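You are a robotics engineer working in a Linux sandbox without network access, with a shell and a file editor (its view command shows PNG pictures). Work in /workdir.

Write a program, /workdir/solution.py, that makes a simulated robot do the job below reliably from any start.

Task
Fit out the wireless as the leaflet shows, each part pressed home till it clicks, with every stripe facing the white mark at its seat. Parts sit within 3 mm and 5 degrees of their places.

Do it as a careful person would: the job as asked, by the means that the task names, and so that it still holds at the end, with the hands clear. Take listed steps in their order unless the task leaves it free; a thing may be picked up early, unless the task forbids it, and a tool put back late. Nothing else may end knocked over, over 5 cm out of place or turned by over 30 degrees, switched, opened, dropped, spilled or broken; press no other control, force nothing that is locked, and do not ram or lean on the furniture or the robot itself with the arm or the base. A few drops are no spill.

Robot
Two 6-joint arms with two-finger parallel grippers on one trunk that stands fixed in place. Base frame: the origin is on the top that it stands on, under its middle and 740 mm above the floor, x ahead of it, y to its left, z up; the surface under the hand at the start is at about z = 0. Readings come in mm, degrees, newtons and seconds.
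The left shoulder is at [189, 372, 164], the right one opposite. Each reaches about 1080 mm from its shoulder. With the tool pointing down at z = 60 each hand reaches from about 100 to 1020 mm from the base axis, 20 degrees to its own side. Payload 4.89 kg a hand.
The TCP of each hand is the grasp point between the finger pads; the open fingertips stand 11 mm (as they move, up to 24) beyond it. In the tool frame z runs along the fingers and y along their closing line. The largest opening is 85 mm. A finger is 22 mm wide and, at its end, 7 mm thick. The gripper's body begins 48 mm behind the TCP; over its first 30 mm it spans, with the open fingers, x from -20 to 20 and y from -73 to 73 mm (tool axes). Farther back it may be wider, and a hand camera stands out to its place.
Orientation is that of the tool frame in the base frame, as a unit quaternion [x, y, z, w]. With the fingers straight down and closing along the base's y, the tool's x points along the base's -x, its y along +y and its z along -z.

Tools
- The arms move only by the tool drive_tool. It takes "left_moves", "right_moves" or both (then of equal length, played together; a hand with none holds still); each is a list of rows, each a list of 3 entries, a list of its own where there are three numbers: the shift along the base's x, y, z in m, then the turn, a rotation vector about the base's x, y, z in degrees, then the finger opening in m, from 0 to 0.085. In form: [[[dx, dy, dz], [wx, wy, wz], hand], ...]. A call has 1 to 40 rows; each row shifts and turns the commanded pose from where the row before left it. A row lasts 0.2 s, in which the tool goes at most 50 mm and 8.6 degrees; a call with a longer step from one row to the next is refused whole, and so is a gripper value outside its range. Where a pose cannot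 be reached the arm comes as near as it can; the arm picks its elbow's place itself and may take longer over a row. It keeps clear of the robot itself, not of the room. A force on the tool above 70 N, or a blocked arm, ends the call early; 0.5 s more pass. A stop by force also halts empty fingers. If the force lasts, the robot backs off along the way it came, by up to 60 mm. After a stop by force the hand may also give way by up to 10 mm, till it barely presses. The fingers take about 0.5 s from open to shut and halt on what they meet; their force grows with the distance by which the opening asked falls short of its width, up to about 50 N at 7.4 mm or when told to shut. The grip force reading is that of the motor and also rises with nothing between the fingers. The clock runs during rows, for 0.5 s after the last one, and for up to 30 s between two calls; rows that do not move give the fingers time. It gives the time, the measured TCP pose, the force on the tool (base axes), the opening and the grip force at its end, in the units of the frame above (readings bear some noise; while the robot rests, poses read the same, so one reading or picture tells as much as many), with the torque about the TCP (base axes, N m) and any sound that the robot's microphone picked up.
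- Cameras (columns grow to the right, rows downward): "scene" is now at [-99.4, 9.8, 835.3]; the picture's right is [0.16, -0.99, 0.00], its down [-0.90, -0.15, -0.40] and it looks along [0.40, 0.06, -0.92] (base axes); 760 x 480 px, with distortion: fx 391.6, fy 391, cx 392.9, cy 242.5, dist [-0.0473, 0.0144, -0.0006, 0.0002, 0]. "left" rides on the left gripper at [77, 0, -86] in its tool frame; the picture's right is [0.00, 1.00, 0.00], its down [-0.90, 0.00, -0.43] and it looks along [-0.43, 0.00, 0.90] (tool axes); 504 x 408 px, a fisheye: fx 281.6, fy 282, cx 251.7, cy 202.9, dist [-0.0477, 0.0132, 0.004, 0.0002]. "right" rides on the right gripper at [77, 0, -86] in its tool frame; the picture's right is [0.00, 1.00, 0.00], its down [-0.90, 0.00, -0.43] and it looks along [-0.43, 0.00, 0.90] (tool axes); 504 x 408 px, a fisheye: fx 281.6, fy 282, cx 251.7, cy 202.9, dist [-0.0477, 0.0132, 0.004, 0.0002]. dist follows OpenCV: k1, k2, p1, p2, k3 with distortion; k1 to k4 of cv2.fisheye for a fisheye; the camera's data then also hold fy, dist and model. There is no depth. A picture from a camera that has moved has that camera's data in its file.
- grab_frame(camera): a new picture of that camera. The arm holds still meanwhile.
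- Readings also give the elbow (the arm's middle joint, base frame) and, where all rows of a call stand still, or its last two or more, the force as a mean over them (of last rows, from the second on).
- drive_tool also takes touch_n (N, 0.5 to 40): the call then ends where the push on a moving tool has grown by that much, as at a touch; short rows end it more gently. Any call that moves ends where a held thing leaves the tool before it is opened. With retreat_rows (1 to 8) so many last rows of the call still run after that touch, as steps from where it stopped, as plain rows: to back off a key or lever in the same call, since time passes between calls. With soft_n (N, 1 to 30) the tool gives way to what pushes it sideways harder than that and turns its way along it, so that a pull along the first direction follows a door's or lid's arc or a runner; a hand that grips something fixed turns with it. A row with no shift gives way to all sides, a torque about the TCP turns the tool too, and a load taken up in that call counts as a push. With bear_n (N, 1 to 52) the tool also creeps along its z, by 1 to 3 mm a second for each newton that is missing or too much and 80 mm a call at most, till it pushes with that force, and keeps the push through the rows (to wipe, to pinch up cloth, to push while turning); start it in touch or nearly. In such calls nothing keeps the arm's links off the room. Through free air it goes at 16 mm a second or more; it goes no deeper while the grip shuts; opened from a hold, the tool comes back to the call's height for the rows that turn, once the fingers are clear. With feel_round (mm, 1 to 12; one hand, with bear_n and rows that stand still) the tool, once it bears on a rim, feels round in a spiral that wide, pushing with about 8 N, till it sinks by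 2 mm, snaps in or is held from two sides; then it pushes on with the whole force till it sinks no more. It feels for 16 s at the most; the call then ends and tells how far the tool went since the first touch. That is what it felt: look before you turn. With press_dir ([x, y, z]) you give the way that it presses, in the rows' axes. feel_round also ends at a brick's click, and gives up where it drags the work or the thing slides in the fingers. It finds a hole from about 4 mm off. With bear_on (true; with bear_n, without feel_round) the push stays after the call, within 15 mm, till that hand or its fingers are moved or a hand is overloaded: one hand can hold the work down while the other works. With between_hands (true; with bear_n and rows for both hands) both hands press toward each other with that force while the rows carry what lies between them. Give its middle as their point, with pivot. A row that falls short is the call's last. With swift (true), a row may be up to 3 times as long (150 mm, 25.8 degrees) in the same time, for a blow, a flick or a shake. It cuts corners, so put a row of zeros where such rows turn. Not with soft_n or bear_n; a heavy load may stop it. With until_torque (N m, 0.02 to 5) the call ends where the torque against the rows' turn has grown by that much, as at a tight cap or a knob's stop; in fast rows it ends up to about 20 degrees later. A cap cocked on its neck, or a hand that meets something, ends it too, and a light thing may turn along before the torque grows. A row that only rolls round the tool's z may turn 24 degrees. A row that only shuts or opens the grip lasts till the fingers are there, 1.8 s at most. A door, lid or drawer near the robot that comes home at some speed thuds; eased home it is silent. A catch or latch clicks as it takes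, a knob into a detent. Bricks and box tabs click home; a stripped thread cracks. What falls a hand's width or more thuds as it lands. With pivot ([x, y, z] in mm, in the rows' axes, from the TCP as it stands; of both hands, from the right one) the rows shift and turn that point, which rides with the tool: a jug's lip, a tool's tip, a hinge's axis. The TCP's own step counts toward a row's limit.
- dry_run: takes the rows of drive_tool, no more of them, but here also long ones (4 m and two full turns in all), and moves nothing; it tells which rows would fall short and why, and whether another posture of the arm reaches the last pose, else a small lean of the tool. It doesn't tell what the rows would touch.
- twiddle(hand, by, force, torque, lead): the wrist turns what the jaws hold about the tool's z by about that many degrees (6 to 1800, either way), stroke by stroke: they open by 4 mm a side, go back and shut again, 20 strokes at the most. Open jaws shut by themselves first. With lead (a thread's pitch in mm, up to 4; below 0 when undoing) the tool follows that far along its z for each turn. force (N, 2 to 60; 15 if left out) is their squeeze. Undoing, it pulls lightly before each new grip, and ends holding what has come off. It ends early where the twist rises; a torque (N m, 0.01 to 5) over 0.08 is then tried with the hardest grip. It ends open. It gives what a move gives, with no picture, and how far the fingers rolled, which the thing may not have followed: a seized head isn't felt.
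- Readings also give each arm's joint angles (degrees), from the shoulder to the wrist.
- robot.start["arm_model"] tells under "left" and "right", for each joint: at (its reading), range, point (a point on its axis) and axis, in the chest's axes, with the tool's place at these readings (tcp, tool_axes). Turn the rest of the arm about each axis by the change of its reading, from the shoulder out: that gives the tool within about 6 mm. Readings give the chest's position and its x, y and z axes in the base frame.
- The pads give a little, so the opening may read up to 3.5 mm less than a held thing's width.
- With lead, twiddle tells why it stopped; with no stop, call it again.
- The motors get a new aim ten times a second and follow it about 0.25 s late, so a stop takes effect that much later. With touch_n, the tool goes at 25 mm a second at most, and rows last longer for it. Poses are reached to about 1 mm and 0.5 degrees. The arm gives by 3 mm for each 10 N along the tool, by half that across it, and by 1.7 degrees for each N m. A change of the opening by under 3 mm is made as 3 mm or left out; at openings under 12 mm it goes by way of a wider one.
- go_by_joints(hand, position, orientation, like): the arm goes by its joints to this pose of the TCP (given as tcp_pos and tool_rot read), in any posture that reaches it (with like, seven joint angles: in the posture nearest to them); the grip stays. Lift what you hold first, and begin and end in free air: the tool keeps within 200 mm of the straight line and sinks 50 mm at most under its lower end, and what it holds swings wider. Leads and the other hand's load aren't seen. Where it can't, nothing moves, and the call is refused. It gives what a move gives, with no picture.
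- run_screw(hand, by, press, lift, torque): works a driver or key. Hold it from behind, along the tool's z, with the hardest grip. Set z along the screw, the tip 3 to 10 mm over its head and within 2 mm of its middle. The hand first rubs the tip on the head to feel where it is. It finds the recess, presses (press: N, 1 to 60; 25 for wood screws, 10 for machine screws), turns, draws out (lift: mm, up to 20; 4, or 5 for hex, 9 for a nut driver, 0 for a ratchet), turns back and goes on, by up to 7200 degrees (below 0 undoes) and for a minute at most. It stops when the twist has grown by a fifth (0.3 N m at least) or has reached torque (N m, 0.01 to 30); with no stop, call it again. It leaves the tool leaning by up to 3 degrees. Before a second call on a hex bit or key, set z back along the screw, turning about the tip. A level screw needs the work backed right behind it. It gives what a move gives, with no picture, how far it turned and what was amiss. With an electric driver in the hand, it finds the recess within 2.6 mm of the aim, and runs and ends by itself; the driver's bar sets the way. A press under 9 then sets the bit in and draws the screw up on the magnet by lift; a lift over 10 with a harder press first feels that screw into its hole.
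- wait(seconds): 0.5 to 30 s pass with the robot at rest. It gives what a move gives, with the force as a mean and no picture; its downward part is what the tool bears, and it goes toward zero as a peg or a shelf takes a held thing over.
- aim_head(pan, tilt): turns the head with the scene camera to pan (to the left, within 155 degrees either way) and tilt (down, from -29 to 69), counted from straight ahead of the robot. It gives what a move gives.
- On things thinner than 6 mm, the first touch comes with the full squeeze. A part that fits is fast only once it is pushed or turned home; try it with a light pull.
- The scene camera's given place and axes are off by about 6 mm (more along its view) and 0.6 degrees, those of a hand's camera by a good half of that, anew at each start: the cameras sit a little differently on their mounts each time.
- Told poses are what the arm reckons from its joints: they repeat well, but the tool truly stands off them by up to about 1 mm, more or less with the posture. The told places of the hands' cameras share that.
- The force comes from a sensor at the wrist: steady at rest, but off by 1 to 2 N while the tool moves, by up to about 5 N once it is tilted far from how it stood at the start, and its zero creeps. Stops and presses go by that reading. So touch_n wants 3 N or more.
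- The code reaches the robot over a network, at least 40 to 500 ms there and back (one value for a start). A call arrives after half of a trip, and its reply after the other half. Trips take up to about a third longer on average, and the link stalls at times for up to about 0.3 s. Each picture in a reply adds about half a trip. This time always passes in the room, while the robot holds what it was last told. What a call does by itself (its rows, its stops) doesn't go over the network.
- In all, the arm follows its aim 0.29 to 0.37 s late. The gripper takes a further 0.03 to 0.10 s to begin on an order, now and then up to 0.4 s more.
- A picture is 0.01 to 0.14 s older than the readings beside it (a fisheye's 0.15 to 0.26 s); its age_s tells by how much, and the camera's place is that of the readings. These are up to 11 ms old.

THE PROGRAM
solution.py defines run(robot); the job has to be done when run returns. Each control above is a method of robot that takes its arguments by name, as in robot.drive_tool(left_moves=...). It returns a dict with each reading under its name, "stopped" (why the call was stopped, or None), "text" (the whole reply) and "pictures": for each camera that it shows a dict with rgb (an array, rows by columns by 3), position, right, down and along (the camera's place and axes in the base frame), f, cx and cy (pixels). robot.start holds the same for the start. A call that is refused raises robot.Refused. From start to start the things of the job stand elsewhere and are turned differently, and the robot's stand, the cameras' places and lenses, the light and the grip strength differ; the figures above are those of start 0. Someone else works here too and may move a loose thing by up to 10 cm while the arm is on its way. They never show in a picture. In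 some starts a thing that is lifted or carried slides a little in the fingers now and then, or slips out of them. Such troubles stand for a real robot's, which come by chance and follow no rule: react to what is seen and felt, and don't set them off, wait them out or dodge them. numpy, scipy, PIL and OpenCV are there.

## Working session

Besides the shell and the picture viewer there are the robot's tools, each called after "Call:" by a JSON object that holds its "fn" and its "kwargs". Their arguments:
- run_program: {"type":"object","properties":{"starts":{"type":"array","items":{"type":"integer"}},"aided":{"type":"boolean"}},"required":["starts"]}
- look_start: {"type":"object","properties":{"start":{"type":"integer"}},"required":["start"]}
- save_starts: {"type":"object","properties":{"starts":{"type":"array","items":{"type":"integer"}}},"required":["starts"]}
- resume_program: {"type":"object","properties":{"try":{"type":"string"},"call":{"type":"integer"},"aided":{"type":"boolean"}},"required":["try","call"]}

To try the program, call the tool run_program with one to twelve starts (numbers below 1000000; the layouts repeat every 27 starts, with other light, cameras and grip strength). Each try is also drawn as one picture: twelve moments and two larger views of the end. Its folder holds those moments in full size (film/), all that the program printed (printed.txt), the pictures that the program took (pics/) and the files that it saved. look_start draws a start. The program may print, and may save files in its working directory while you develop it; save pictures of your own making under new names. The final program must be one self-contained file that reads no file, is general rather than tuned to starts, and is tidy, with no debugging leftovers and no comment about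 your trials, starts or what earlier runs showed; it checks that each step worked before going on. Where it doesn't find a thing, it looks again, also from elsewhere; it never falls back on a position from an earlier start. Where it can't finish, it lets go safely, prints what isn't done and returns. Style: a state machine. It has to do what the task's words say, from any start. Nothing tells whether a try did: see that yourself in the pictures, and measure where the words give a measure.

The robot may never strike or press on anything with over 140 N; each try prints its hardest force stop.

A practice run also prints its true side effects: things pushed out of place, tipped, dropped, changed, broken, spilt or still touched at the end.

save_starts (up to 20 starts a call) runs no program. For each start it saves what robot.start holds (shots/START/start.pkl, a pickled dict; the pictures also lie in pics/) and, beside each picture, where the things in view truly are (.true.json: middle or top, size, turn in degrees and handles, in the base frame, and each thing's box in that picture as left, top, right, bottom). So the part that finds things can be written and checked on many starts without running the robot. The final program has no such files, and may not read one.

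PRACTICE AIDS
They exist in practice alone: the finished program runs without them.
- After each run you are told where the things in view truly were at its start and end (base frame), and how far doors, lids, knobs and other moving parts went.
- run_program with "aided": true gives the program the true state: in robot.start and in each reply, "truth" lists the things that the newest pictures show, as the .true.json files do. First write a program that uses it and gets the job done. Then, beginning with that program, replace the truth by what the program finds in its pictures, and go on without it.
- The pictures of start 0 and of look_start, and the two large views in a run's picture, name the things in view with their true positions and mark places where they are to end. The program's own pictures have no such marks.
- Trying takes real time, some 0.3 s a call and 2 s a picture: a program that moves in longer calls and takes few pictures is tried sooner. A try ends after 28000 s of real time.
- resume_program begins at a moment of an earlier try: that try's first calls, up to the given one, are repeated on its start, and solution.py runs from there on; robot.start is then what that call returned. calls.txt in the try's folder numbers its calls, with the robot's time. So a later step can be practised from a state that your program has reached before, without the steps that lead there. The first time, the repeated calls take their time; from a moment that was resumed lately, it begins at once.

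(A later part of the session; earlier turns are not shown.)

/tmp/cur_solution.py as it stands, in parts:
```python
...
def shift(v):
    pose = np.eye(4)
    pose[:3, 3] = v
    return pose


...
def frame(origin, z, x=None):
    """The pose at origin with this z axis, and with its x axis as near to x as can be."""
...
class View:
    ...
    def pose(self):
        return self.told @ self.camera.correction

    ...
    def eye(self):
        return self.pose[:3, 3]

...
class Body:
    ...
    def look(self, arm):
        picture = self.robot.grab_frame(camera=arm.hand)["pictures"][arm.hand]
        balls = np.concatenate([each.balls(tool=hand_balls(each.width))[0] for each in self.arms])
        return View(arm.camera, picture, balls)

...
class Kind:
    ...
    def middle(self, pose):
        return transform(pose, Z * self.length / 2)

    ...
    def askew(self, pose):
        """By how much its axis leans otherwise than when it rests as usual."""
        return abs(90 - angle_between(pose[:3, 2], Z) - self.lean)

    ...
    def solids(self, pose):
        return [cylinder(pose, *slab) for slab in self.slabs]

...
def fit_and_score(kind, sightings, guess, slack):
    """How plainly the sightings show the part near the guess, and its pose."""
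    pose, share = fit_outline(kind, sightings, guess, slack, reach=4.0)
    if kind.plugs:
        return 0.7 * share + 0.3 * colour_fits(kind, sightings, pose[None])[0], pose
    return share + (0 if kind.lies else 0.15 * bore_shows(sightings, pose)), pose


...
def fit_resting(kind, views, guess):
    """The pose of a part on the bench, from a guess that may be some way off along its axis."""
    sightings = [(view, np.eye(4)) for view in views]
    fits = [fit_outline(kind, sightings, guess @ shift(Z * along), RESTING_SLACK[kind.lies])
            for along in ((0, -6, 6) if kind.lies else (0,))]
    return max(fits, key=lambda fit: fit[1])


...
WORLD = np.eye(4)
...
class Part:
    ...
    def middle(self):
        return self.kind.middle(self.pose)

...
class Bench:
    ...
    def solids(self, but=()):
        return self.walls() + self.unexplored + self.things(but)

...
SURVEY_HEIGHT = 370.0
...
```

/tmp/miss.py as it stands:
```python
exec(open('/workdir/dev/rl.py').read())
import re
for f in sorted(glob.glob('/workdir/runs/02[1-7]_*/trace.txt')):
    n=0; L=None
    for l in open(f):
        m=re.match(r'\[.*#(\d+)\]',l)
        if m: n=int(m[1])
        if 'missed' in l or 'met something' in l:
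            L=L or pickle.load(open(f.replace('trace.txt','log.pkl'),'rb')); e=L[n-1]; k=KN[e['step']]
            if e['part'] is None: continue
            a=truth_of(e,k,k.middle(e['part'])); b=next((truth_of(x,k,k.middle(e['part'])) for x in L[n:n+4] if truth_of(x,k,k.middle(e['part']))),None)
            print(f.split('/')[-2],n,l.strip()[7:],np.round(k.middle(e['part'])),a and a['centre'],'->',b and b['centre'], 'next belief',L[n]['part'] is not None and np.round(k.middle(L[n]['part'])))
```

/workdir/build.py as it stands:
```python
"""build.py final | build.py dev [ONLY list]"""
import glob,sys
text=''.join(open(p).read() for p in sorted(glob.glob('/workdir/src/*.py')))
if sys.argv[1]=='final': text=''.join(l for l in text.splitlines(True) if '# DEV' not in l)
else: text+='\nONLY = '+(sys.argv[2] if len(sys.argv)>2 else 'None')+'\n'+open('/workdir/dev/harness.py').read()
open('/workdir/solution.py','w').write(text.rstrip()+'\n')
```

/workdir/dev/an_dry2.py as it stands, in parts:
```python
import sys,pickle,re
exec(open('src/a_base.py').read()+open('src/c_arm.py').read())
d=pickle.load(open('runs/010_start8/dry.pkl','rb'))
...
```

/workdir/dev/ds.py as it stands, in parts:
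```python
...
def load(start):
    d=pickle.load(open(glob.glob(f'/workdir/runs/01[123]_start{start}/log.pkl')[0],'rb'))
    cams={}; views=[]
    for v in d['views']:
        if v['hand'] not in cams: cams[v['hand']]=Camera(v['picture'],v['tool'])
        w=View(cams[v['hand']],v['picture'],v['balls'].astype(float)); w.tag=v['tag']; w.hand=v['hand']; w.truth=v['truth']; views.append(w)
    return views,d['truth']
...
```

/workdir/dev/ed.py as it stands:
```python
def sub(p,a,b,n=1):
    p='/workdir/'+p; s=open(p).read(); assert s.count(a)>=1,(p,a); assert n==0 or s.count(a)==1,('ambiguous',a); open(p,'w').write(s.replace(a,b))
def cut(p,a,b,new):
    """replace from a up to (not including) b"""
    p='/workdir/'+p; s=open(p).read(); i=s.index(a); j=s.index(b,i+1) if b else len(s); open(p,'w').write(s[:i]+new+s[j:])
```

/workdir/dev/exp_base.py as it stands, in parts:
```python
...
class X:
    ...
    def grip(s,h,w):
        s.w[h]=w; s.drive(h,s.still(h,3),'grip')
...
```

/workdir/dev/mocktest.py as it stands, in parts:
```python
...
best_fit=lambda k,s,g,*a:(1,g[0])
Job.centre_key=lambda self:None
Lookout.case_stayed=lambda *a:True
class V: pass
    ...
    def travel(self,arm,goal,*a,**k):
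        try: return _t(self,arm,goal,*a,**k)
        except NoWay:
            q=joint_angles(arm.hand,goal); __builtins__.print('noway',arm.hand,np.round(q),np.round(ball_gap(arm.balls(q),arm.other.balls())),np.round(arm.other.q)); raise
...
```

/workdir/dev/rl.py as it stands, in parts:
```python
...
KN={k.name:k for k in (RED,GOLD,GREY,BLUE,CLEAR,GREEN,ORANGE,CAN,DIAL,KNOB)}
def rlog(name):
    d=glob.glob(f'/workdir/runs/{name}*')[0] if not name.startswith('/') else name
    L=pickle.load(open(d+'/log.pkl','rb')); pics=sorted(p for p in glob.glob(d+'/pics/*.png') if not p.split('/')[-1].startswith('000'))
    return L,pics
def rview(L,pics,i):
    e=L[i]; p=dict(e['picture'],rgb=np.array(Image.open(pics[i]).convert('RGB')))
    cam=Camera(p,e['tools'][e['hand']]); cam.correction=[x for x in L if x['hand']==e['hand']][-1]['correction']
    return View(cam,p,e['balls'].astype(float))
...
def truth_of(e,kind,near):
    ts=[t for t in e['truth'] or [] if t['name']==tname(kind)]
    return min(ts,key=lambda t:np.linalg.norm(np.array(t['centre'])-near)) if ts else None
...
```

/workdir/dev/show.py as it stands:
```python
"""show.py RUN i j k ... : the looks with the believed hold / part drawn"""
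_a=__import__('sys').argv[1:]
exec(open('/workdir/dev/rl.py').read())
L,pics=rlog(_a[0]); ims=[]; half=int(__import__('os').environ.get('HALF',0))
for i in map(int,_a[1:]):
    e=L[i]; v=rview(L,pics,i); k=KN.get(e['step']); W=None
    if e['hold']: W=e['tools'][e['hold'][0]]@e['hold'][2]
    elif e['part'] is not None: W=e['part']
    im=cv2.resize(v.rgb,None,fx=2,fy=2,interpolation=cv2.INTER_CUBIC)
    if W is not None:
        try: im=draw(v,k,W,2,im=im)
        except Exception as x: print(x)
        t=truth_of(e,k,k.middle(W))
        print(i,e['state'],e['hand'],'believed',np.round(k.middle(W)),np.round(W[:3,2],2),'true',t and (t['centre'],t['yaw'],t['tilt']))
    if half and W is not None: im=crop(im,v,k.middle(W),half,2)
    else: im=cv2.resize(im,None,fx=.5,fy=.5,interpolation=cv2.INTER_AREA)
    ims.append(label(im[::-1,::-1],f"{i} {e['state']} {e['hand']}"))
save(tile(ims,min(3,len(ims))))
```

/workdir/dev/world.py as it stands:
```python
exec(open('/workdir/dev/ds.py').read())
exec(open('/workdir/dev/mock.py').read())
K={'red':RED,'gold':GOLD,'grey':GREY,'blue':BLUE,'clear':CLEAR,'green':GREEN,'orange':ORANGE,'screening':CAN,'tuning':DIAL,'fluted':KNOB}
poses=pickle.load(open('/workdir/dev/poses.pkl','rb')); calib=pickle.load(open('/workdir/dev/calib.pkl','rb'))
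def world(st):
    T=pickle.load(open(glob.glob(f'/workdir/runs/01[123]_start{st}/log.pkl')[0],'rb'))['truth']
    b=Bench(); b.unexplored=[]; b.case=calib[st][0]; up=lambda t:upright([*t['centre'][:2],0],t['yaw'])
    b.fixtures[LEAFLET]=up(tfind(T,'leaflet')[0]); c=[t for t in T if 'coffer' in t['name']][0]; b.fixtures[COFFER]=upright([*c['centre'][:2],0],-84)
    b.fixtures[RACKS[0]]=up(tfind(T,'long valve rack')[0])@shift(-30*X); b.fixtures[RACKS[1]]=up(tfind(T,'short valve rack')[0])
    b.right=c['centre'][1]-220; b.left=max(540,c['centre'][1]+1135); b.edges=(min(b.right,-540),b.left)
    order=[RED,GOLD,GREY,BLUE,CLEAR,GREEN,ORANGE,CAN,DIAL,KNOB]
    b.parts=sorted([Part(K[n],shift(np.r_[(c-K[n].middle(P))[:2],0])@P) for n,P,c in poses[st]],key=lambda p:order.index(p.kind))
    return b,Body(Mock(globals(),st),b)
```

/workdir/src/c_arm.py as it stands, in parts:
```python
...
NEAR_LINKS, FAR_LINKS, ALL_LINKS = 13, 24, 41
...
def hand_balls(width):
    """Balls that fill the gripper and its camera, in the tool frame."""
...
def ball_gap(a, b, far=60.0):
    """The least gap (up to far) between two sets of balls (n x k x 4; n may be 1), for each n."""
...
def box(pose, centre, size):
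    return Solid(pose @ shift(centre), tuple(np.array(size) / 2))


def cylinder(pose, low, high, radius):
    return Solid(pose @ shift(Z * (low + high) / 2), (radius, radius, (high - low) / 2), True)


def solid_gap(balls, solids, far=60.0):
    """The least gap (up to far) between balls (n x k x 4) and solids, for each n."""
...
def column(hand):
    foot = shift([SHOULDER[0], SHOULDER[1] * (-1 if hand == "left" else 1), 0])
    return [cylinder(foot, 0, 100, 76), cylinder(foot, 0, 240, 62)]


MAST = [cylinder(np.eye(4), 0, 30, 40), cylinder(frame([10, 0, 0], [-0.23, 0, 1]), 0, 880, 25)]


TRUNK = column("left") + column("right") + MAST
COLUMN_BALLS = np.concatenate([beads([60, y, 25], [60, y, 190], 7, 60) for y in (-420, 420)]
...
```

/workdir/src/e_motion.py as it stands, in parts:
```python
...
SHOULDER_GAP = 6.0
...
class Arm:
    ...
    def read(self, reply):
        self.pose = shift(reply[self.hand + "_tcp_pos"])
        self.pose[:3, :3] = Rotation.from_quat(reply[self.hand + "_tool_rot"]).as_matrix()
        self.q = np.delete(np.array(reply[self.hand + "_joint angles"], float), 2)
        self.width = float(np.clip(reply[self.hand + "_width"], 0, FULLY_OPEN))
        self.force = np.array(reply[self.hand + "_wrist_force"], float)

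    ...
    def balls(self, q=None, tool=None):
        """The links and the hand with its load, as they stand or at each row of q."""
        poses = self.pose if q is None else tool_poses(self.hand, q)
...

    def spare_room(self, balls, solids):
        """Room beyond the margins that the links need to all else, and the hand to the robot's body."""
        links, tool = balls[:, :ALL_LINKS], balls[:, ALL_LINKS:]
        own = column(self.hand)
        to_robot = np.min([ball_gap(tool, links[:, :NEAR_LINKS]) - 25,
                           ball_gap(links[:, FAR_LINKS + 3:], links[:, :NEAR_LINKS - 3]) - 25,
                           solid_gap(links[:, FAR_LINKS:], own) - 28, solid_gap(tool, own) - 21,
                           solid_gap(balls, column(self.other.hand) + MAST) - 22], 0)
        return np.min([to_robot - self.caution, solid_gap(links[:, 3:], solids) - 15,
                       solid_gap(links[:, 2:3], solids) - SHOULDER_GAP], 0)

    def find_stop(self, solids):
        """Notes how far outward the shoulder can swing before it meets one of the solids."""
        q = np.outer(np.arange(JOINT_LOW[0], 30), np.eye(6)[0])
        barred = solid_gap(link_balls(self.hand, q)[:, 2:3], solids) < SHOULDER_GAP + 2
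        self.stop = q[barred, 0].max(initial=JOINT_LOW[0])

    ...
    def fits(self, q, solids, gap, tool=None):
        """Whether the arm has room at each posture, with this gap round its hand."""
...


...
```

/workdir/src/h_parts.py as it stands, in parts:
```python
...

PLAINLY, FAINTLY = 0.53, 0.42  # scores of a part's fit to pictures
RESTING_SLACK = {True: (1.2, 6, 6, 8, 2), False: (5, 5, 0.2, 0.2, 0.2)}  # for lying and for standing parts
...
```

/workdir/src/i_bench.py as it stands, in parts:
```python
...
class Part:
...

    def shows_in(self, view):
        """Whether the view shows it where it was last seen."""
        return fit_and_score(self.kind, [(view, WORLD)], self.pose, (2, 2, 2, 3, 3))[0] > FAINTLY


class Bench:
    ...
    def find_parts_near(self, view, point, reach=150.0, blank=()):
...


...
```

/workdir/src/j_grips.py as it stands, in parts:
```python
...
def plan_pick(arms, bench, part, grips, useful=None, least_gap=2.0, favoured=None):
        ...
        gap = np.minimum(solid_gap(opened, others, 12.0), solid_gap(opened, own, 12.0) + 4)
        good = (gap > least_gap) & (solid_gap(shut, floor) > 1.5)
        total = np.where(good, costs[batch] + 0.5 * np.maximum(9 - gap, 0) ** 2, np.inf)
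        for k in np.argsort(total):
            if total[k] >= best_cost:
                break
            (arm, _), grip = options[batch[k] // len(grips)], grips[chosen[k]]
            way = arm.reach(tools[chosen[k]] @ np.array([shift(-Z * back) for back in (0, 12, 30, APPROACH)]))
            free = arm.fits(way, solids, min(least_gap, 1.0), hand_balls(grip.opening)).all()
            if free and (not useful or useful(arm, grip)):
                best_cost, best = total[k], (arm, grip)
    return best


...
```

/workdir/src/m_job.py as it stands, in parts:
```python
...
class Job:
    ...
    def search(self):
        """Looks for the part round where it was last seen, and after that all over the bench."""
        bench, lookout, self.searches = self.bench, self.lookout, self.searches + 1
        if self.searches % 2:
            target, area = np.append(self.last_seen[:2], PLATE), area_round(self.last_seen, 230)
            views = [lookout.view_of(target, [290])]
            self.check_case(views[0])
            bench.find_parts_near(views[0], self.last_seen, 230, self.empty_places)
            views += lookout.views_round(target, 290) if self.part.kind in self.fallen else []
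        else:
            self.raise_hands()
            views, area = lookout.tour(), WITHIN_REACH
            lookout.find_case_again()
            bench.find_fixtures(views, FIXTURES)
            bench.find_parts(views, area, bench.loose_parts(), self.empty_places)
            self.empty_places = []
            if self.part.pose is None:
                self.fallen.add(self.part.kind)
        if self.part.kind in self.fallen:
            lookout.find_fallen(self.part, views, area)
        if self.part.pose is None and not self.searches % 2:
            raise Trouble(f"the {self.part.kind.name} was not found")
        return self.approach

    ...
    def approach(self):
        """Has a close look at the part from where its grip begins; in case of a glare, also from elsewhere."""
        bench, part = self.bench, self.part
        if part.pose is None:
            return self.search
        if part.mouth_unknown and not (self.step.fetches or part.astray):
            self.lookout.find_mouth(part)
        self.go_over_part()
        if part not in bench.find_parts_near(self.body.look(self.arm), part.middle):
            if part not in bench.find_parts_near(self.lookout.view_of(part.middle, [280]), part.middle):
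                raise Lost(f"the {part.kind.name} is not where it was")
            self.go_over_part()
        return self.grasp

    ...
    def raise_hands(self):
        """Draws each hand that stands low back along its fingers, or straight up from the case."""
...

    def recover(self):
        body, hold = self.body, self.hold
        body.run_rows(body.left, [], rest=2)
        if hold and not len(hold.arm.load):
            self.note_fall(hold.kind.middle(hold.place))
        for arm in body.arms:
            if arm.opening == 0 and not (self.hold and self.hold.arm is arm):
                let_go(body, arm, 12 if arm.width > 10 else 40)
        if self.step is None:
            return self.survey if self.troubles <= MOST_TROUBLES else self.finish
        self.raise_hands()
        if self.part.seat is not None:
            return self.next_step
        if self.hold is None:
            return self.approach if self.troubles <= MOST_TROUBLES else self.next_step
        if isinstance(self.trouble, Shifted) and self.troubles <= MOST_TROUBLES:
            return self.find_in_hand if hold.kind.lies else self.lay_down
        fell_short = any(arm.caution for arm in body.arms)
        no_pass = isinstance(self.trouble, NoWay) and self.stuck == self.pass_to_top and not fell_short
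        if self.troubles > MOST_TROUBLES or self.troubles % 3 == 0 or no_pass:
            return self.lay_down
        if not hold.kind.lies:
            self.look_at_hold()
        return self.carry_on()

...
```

```bash
cd /workdir && sed -i 's/02\[1-7\]/02[5-7]/' /tmp/miss.py && python3 /tmp/miss.py; cat > /tmp/e1.py <<'E'
exec(open('/workdir/dev/ed.py').read())
sub('src/c_arm.py','''MAST = [cylinder(np.eye(4), 0, 30, 40), cylinder(frame([10, 0, 0], [-0.23, 0, 1]), 0, 880, 25)]


''','''MAST = [cylinder(np.eye(4), 0, 30, 40), cylinder(frame([10, 0, 0], [-0.23, 0, 1]), 0, 880, 25),
        box(np.eye(4), [-125, 0, 850], [130, 100, 110])]
''')
cut('src/e_motion.py','    def spare_room(self, balls, solids):','    def find_stop(','''    def room_to_robot(self, balls):
        """Room beyond the margins that the links and the hand need to the robot's body."""
        links, tool, own = balls[:, :ALL_LINKS], balls[:, ALL_LINKS:], column(self.hand)
        return np.min([ball_gap(tool, links[:, :NEAR_LINKS]) - 25,
                       ball_gap(links[:, FAR_LINKS + 3:], links[:, :NEAR_LINKS - 3]) - 25,
                       solid_gap(links[:, FAR_LINKS:], own) - 28, solid_gap(tool, own) - 21,
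                       solid_gap(balls, column(self.other.hand) + MAST) - 22], 0) - self.caution

    def spare_room(self, balls, solids):
        """The least of that room and of what the links have to spare to the solids."""
        return np.min([self.room_to_robot(balls), solid_gap(balls[:, 3:ALL_LINKS], solids) - 15,
                       solid_gap(balls[:, 2:3], solids) - SHOULDER_GAP], 0)

''')
sub('src/j_grips.py','''            free = arm.fits(way, solids, min(least_gap, 1.0), hand_balls(grip.opening)).all()
            if free and (not useful or useful(arm, grip)):
                best_cost, best = total[k], (arm, grip)
''','''            hand = hand_balls(grip.opening)
            if arm.fits(way, solids, min(least_gap, 1.0), hand).all():
                cost = total[k] + max(12 - arm.room_to_robot(arm.balls(way, hand)).min(), 0)
                if cost < best_cost and (not useful or useful(arm, grip)):
                    best_cost, best = cost, (arm, grip)
''')
sub('src/m_job.py','''        for arm in body.arms:
            if arm.opening == 0 and not''','''        for arm in body.arms:
            if self.stuck in (self.measure, self.find_in_hand):  # the next look is to have another background
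                arm.shunned.append(arm.q)
            if arm.opening == 0 and not''')
E
python3 /tmp/e1.py; (python3 dev/mocktest.py "range(0,13)" 5 > /tmp/m1.txt 2>&1 &); timeout 560 python3 dev/mocktest.py "range(13,27)" 5 > /tmp/m2.txt 2>&1; sleep 30; cat /tmp/m1.txt /tmp/m2.txt | sed "s/'[a-z ]*:pass_to_top:the [a-z ]* is not plainly seen in the hand\( x.\)*',*//g" | cut -c1-330
```

```text
025_start54 82 the fingers missed the dial [ 128. -279.   10.] [118.0, -276.0, 11.0] -> [21.0, -281.0, 11.0] next belief [ 119. -277.   11.]
025_start54 84 the fingers missed the dial [  21. -281.   11.] [21.0, -281.0, 11.0] -> [21.0, -281.0, 11.0] next belief [  22. -281.   11.]
025_start55 103 the fingers missed the dial [ 532. -310.   10.] [532.0, -309.0, 11.0] -> [476.0, -233.0, 11.0] next belief [ 533. -310.   10.]
025_start58 141 a finger met something beside the knob [348.  -5.  10.] [346.0, -6.0, 13.0] -> [346.0, -6.0, 13.0] next belief [348.  -5.  10.]
026_start60 134 the fingers missed the knob [ 174. -340.    9.] [174.0, -341.0, 9.0] -> [174.0, -341.0, 9.0] next belief [ 174. -341.    9.]
026_start66 151 the fingers missed the knob [456. 394.   9.] [455.0, 394.0, 9.0] -> [532.0, 365.0, 9.0] next belief [455. 395.   9.]
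027_start70 40 the fingers missed the grey valve [ 68. 265.  17.] [11.0, 194.0, 18.0] -> [11.0, 194.0, 18.0] next belief [ 47. 263.  18.]
027_start70 41 the fingers missed the grey valve [ 47. 263.  18.] [11.0, 194.0, 18.0] -> [10.0, 193.0, 18.0] next belief [ 45. 261.  17.]
027_start81 119 the fingers missed the dial [ 120. -279.   10.] [118.0, -276.0, 11.0] -> [42.0, -300.0, 11.0] next belief [ 118. -276.   10.]
0 t841 cpu43 [] []
1 t863 cpu53 [] ['gold valve:lay_down', ]
2 t841 cpu37 [] ["green coil:measure:the other camera can't get a look at the part"]
3 t841 cpu35 [] []
4 t778 cpu55 [] ['blue valve:lay_down']
5 t844 cpu49 [] ['gold valve:lay_down', "can:pass_to_top:the hands can't meet", 'can:lay_down']
6 t960 cpu59 [] ['red valve:lay_down',  'grey valve:pass_back']
7 t1032 cpu30 [] ['knob:lay_down', 'dial:lay_down', 'can:lay_down', 'clear valve:lay_down', 'red valve:pass_back', 'blue valve:pass_back', ]
8 t857 cpu28 [] [ ]
Traceback (most recent call last):
  File "/workdir/dev/mocktest.py", line 55, in <module>
    try: state=state()
               ~~~~~^^
  File "/tmp/cur_solution.py", line 2476, in grasp
    body.glide(arm, shift(Z * 50) @ above)
    ~~~~~~~~~~^^^^^^^^^^^^^^^^^^^^^^^^^^^^
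  File "/tmp/cur_solution.py", line 631, in glide
    self.follow(arm, pose_line(arm.pose, goal), rest, **options)
    ~~~~~~~~~~~^^^^^^^^^^^^^^^^^^^^^^^^^^^^^^^^^^^^^^^^^^^^^^^^^
  File "/tmp/cur_solution.py", line 623, in follow
    if not self.run_rows(arm, as_rows(arm.pose, poses), rest, **options):
           ~~~~~~~~~~~~~^^^^^^^^^^^^^^^^^^^^^^^^^^^^^^^^^^^^^^^^^^^^^^^^
  File "/tmp/cur_solution.py", line 602, in run_rows
    reply = self.robot.drive_tool(**{arm.hand + "_moves": rows[begin:begin + 40]}, **options)
  File "<string>", line 21, in drive_tool
AssertionError: [[ 5.61591482e-02  9.75814729e-01 -2.11262313e-01  2.38884778e+02]
 [ 9.96943380e-01 -6.63171469e-02 -4.13029544e-02  4.37567053e+02]
 [-5.43143451e-02 -2.08297025e-01 -9.76556348e-01  1.48432218e+02]
 [ 0.00000000e+00  0.00000000e+00  0.00000000e+00  1.00000000e+00]]
13 t908 cpu37 [] [ 'grey valve:pass_back x2', 'grey valve:pass_back:the grey valve is not plainly seen in the hand']
14 t848 cpu35 [] [ ]
15 t884 cpu38 [] [ ]
16 t837 cpu42 [] []
17 t805 cpu37 [] []
18 t775 cpu32 [] []
19 t837 cpu34 [] [ ]
20 t844 cpu33 [] [ ]
21 t831 cpu28 [] [ ]
22 t805 cpu29 [] []
23 t787 cpu24 [] []
24 t882 cpu32 [] ['red valve:lay_down', ]
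25 t914 cpu23 [] [  'orange coil:pass_back', ]
26 t803 cpu19 [] []
{'plan_ahead': (182, 0.01, 0.0), 'next_step': (182, 0.0, 0.0), 'approach': (169, 0.69, 9.4), 'grasp': (169, 0.2, 8.2), 'pass_to_top': (146, 0.44, 19.1), 'measure': (129, 0.42, 17.1), 'come_over_seat': (171, 0.6, 7.8), 'lower': (168, 0.0, 2.0), 'press': (168, 0.0, 4.2), 'inspect': (168, 0.33, 5.7), 'recover': (19, 0.01, 1.2), 'fi
```

```bash
cd /workdir && grep -n -A26 "next_step grey" runs/027_start70/trace.txt | cut -c1-150; HALF=120 python3 dev/show.py 027_start70 39 40 41 42 43 44; sed -i 's/s.t+=.8; s.pose\[h\]=P; q=s.S\[.joint_angles.\](h,P)\[0\]; assert not np.isnan(q\[0\]),P/s.t+=.8; q=s.S["joint_angles"](h,P)[0]\n            if np.isnan(q[0]): print("mock: short"); continue\n            s.pose[h]=P/' dev/mock.py
```

```text
70:[343s cpu22 #39] next_step grey valve
71-[343s cpu22 #39] approach 
72-[354s cpu24 #40] grasp 
73-grasp: the fingers missed the grey valve
74-[364s cpu24 #40] recover 
75-[369s cpu24 #40] approach 
76-[373s cpu25 #41] grasp 
77-grasp: the fingers missed the grey valve
78-[384s cpu25 #41] recover 
79-[389s cpu25 #41] approach 
80-   SHORT left hand out of reach, approached as far as the arm can: row 6 (row 6: the arm would meet the robot's body; short by 15.0 mm and 2.0 degr
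81-[406s cpu27 #43] grasp 
82-  refit 0.73
83-[416s cpu27 #44] pass_to_top 
84-  refit 0.73
85-[442s cpu29 #46] measure 
86-  sight 0.96
87-  sight 0.98
88-  sight 0.96
89-  sight 0.95
90-stripes [[15.54, 0.27], [80.12, 0.04], [132.64, 0.82]] expected 89.0 seen 92.5 1.31
91-[459s cpu30 #50] come_over_seat 
92-[468s cpu31 #51] lower 
93-touch at 2.8 [ 0.2 -0.3  2.5] 
94-[479s cpu31 #52] align 
95-[481s cpu31 #52] centre_key 
96-   TEXT None ["left joints allow a turn about the tool's z of: [40.0, -300.0]"]
39 approach right believed [ 68. 265.  17.] [-0.92  0.39  0.03] true ([11.0, 194.0, 18.0], 156.0, 87)
40 approach right believed [ 47. 263.  18.] [-0.98  0.21  0.06] true ([11.0, 194.0, 18.0], 156.0, 87)
41 approach right believed [ 45. 261.  17.] [-0.98  0.13  0.13] true ([10.0, 193.0, 18.0], 157.0, 87)
42 approach right believed [ 45. 261.  17.] [-0.98  0.13  0.13] true ([10.0, 193.0, 18.0], 157.0, 87)
43 grasp right believed [ -2. 201.  86.] [0.69 0.72 0.06] true ([-3.0, 200.0, 86.0], 159.0, 87)
44 pass_to_top right believed [339. 136. 146.] [0.55 0.66 0.5 ] true ([337.0, 135.0, 144.0], 176.0, 60)
```

View /workdir/v/a.png

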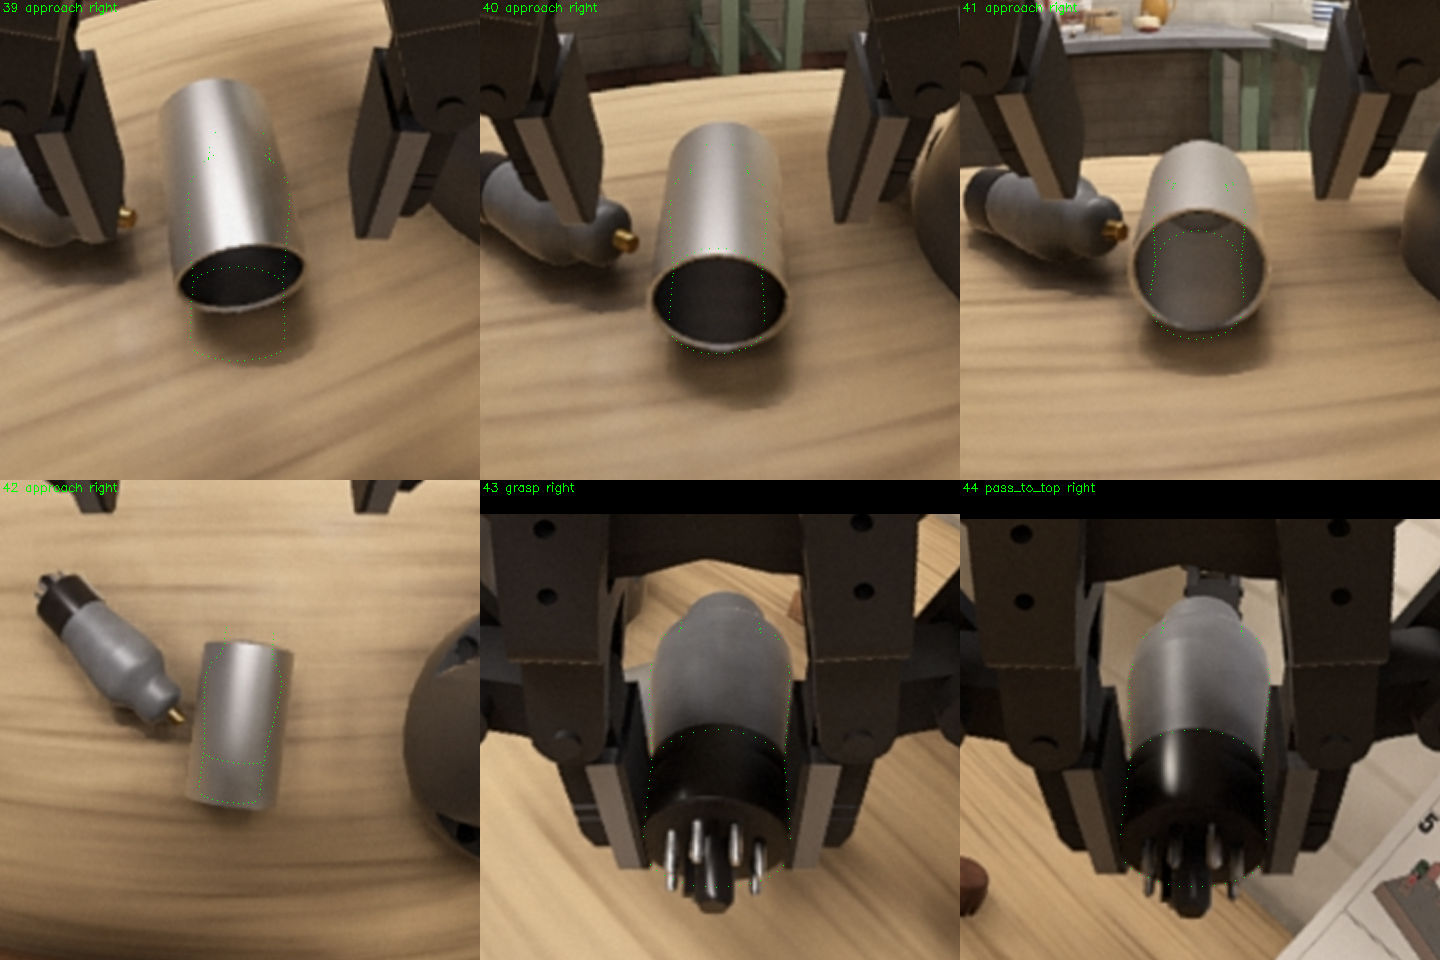

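```bash
cd /workdir && cat > /tmp/close.py <<'E'
exec(open('/workdir/dev/rl.py').read())
import collections
R=collections.defaultdict(list)
for d in sorted(glob.glob('/workdir/runs/02[1-7]_*')):
    if not os.path.exists(d+'/log.pkl'): continue
    L,pics=rlog(d)
    for i,e in enumerate(L[:-1]):
        if e['state']!='approach' or e['part'] is None or not e['step']: continue
        k=KN[e['step']]; tool=e['tools'][e['hand']]
        if np.linalg.norm(tool[:3,3]-k.middle(e['part']))>115 or k.askew(e['part'])>15: continue
        t=truth_of(e,k,k.middle(e['part']))
        v=rview(L,pics,i); p,share=fit_resting(k,[v],e['part']); sc=fit_and_score(k,[(v,WORLD)],p,(2,2,2,3,3))[0]
        ok=t is not None and np.linalg.norm(k.middle(p)-t['centre'])<8
        R[k.name,bool(ok)].append(sc)
        if ok and sc<.55 or not ok and sc>.45: print(d[-11:],i,k.name,ok,round(share,2),round(sc,2),t and np.round(k.middle(p)-t['centre']))
for k,v in sorted(R.items()): print(k,len(v),np.percentile(v,[0,3,10,50,90,100]))
E
sed -i '1a import os' /tmp/close.py; python3 /tmp/close.py
```

```text
021_start32 40 grey valve True 0.22 0.48 [ 3. -7. -1.]
021_start35 97 can True 0.53 0.53 [-0. -1. -1.]
/024_start0 32 can False 0.67 0.67 None
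/024_start0 35 orange coil False 0.9 0.86 None
/024_start0 38 gold valve False 0.88 0.89 None
/024_start0 41 blue valve False 0.92 0.88 None
024_start20 20 knob False 0.89 0.89 None
024_start20 23 knob False 0.94 1.0 None
024_start20 25 knob False 0.94 0.97 None
024_start20 29 can False 0.88 0.87 None
024_start20 32 orange coil False 0.89 0.85 None
024_start20 34 red valve False 0.93 0.87 None
024_start20 37 grey valve False 0.93 0.87 None
025_start55 27 clear valve False 0.68 0.72 [-274.  -16.   -1.]
026_start62 101 can True 0.47 0.47 [ 0.  0. -1.]
027_start70 40 grey valve False 0.28 0.53 [34. 67. -1.]
027_start88 17 knob True 0.31 0.33 [ 0.  1. -0.]
('blue valve', False) 1 [0.88 0.88 0.88 0.88 0.88 0.88]
('blue valve', True) 45 [0.73 0.74 0.77 0.86 0.92 0.96]
('can', False) 6 [0.1  0.1  0.1  0.23 0.77 0.87]
('can', True) 102 [0.47 0.57 0.65 0.76 0.87 0.99]
('clear valve', False) 4 [0.05 0.05 0.07 0.19 0.57 0.72]
('clear valve', True) 60 [0.57 0.59 0.62 0.71 0.78 0.89]
('dial', False) 6 [0.   0.   0.   0.02 0.28 0.29]
('dial', True) 65 [0.56 0.6  0.66 0.75 0.85 0.98]
('gold valve', False) 2 [0.01 0.03 0.1  0.45 0.8  0.89]
('gold valve', True) 50 [0.76 0.77 0.79 0.85 0.93 0.98]
('green coil', True) 57 [0.69 0.76 0.81 0.87 0.91 0.93]
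('grey valve', False) 7 [0.   0.   0.   0.27 0.66 0.87]
('grey valve', True) 47 [0.48 0.77 0.81 0.87 0.9  0.96]
('knob', False) 23 [0.   0.   0.03 0.39 0.79 1.  ]
('knob', True) 120 [0.33 0.67 0.75 0.92 1.   1.  ]
('orange coil', False) 4 [0.   0.   0.   0.42 0.86 0.86]
('orange coil', True) 43 [0.59 0.74 0.77 0.83 0.9  0.92]
('red valve', False) 1 [0.87 0.87 0.87 0.87 0.87 0.87]
('red valve', True) 49 [0.79 0.79 0.81 0.89 0.92 0.95]
```

```bash
cd /workdir && cat > /tmp/e1.py <<'E'
exec(open('/workdir/dev/ed.py').read())
sub('src/h_parts.py','PLAINLY, FAINTLY = 0.53, 0.42','SURELY, PLAINLY, FAINTLY = 0.6, 0.53, 0.42')
sub('src/i_bench.py','''    def shows_in(self, view):
        """Whether the view shows it where it was last seen."""
        return fit_and_score(self.kind, [(view, WORLD)], self.pose, (2, 2, 2, 3, 3))[0] > FAINTLY
''','''    def shows_in(self, view, least=FAINTLY):
        """Whether the view shows it where it was last seen."""
        return fit_and_score(self.kind, [(view, WORLD)], self.pose, (2, 2, 2, 3, 3))[0] > least
''')
sub('src/m_job.py','''        if part not in bench.find_parts_near(self.body.look(self.arm), part.middle):
''','''        view = self.body.look(self.arm)
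        if part not in bench.find_parts_near(view, part.middle) or not part.shows_in(view, SURELY):
''')
sub('src/m_job.py','from where its grip begins; in case of a glare, also from elsewhere.','from where its grip begins; in case of doubt, also from above.')
sub('dev/mocktest.py','Job.centre_key=','Part.shows_in=lambda *a:True\nJob.centre_key=')
E
python3 /tmp/e1.py; cat > /tmp/moved.py <<'E'
import pickle,glob,numpy as np,collections,os
for d in sorted(glob.glob('/workdir/runs/02[1-35-7]_*')):
    if not os.path.exists(d+'/log.pkl'): continue
    L=pickle.load(open(d+'/log.pkl','rb')); last={}; out=[]
    for i,e in enumerate(L):
        for t in e['truth'] or []:
            n=t['name']
            if any(k in n for k in ('leaflet','rack','coffer','case')):
                c=np.array(t['centre'][:2])
                if n in last and np.linalg.norm(c-last[n])>6: out.append(f"{n} #{i} {e['state']} {e['step']} {np.round(c-last[n])}")
                last[n]=c
    if out: print(d[-11:],out)
E
python3 /tmp/moved.py
```

```text
025_start54 ['wireless case #167 grasp knob [-1. 12.]', 'wireless case #168 come_over_seat knob [ 8. -9.]']
025_start55 ['wireless case #142 grasp knob [-9.  2.]', 'wireless case #143 come_over_seat knob [20. -4.]']
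```

```bash
cd /workdir && cat > /tmp/e1.py <<'E'
exec(open('/workdir/dev/ed.py').read())
sub('src/m_job.py','''            self.raise_hands()
        except (Trouble''','''            self.raise_hands()
            for arm in self.body.arms:
                with contextlib.suppress(NoWay):
                    self.body.travel(arm, shift(Z * max(SURVEY_HEIGHT - arm.pose[2, 3], 0)) @ arm.pose)
        except (Trouble''')
E
python3 /tmp/e1.py; timeout 400 python3 dev/mocktest.py "[9,10,11,12]" 5 2>&1 | sed "s/'[a-z ]*:pass_to_top:the [a-z ]* is not plainly seen in the hand\( x.\)*',*//g" | cut -c1-250; python3 build.py dev
```

```text
9 t832 cpu27 [] []
10 t827 cpu28 [] []
11 t856 cpu35 [] []
12 t849 cpu32 [] [ ]
{'plan_ahead': (52, 0.01, 0.0), 'next_step': (52, 0.0, 0.0), 'approach': (48, 0.75, 9.5), 'grasp': (48, 0.2, 8.3), 'pass_to_top': (40, 0.4, 18.8), 'measure': (36, 0.44, 17.1), 'come_over_seat': (48, 0.43, 8.0), 'lower': (48, 0.0, 2.0), 'press': (48, 
```

```bash
cd /workdir && ls && ls runs 2>/dev/null | tail -5; wc -l src/*
```

```text
build.py
dev
mont.py
pics
runs
shots
solution.py
src
start0
v
027_start70
027_start71
027_start72
027_start81
027_start88
   113 src/a_base.py
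   198 src/c_arm.py
   130 src/d_camera.py
   375 src/e_motion.py
   114 src/f_sight.py
   100 src/g_case.py
   328 src/h_parts.py
   244 src/i_bench.py
    61 src/ia_fallen.py
   198 src/j_grips.py
   153 src/k_lookout.py
   217 src/l_hands.py
   551 src/m_job.py
  2782 total
```

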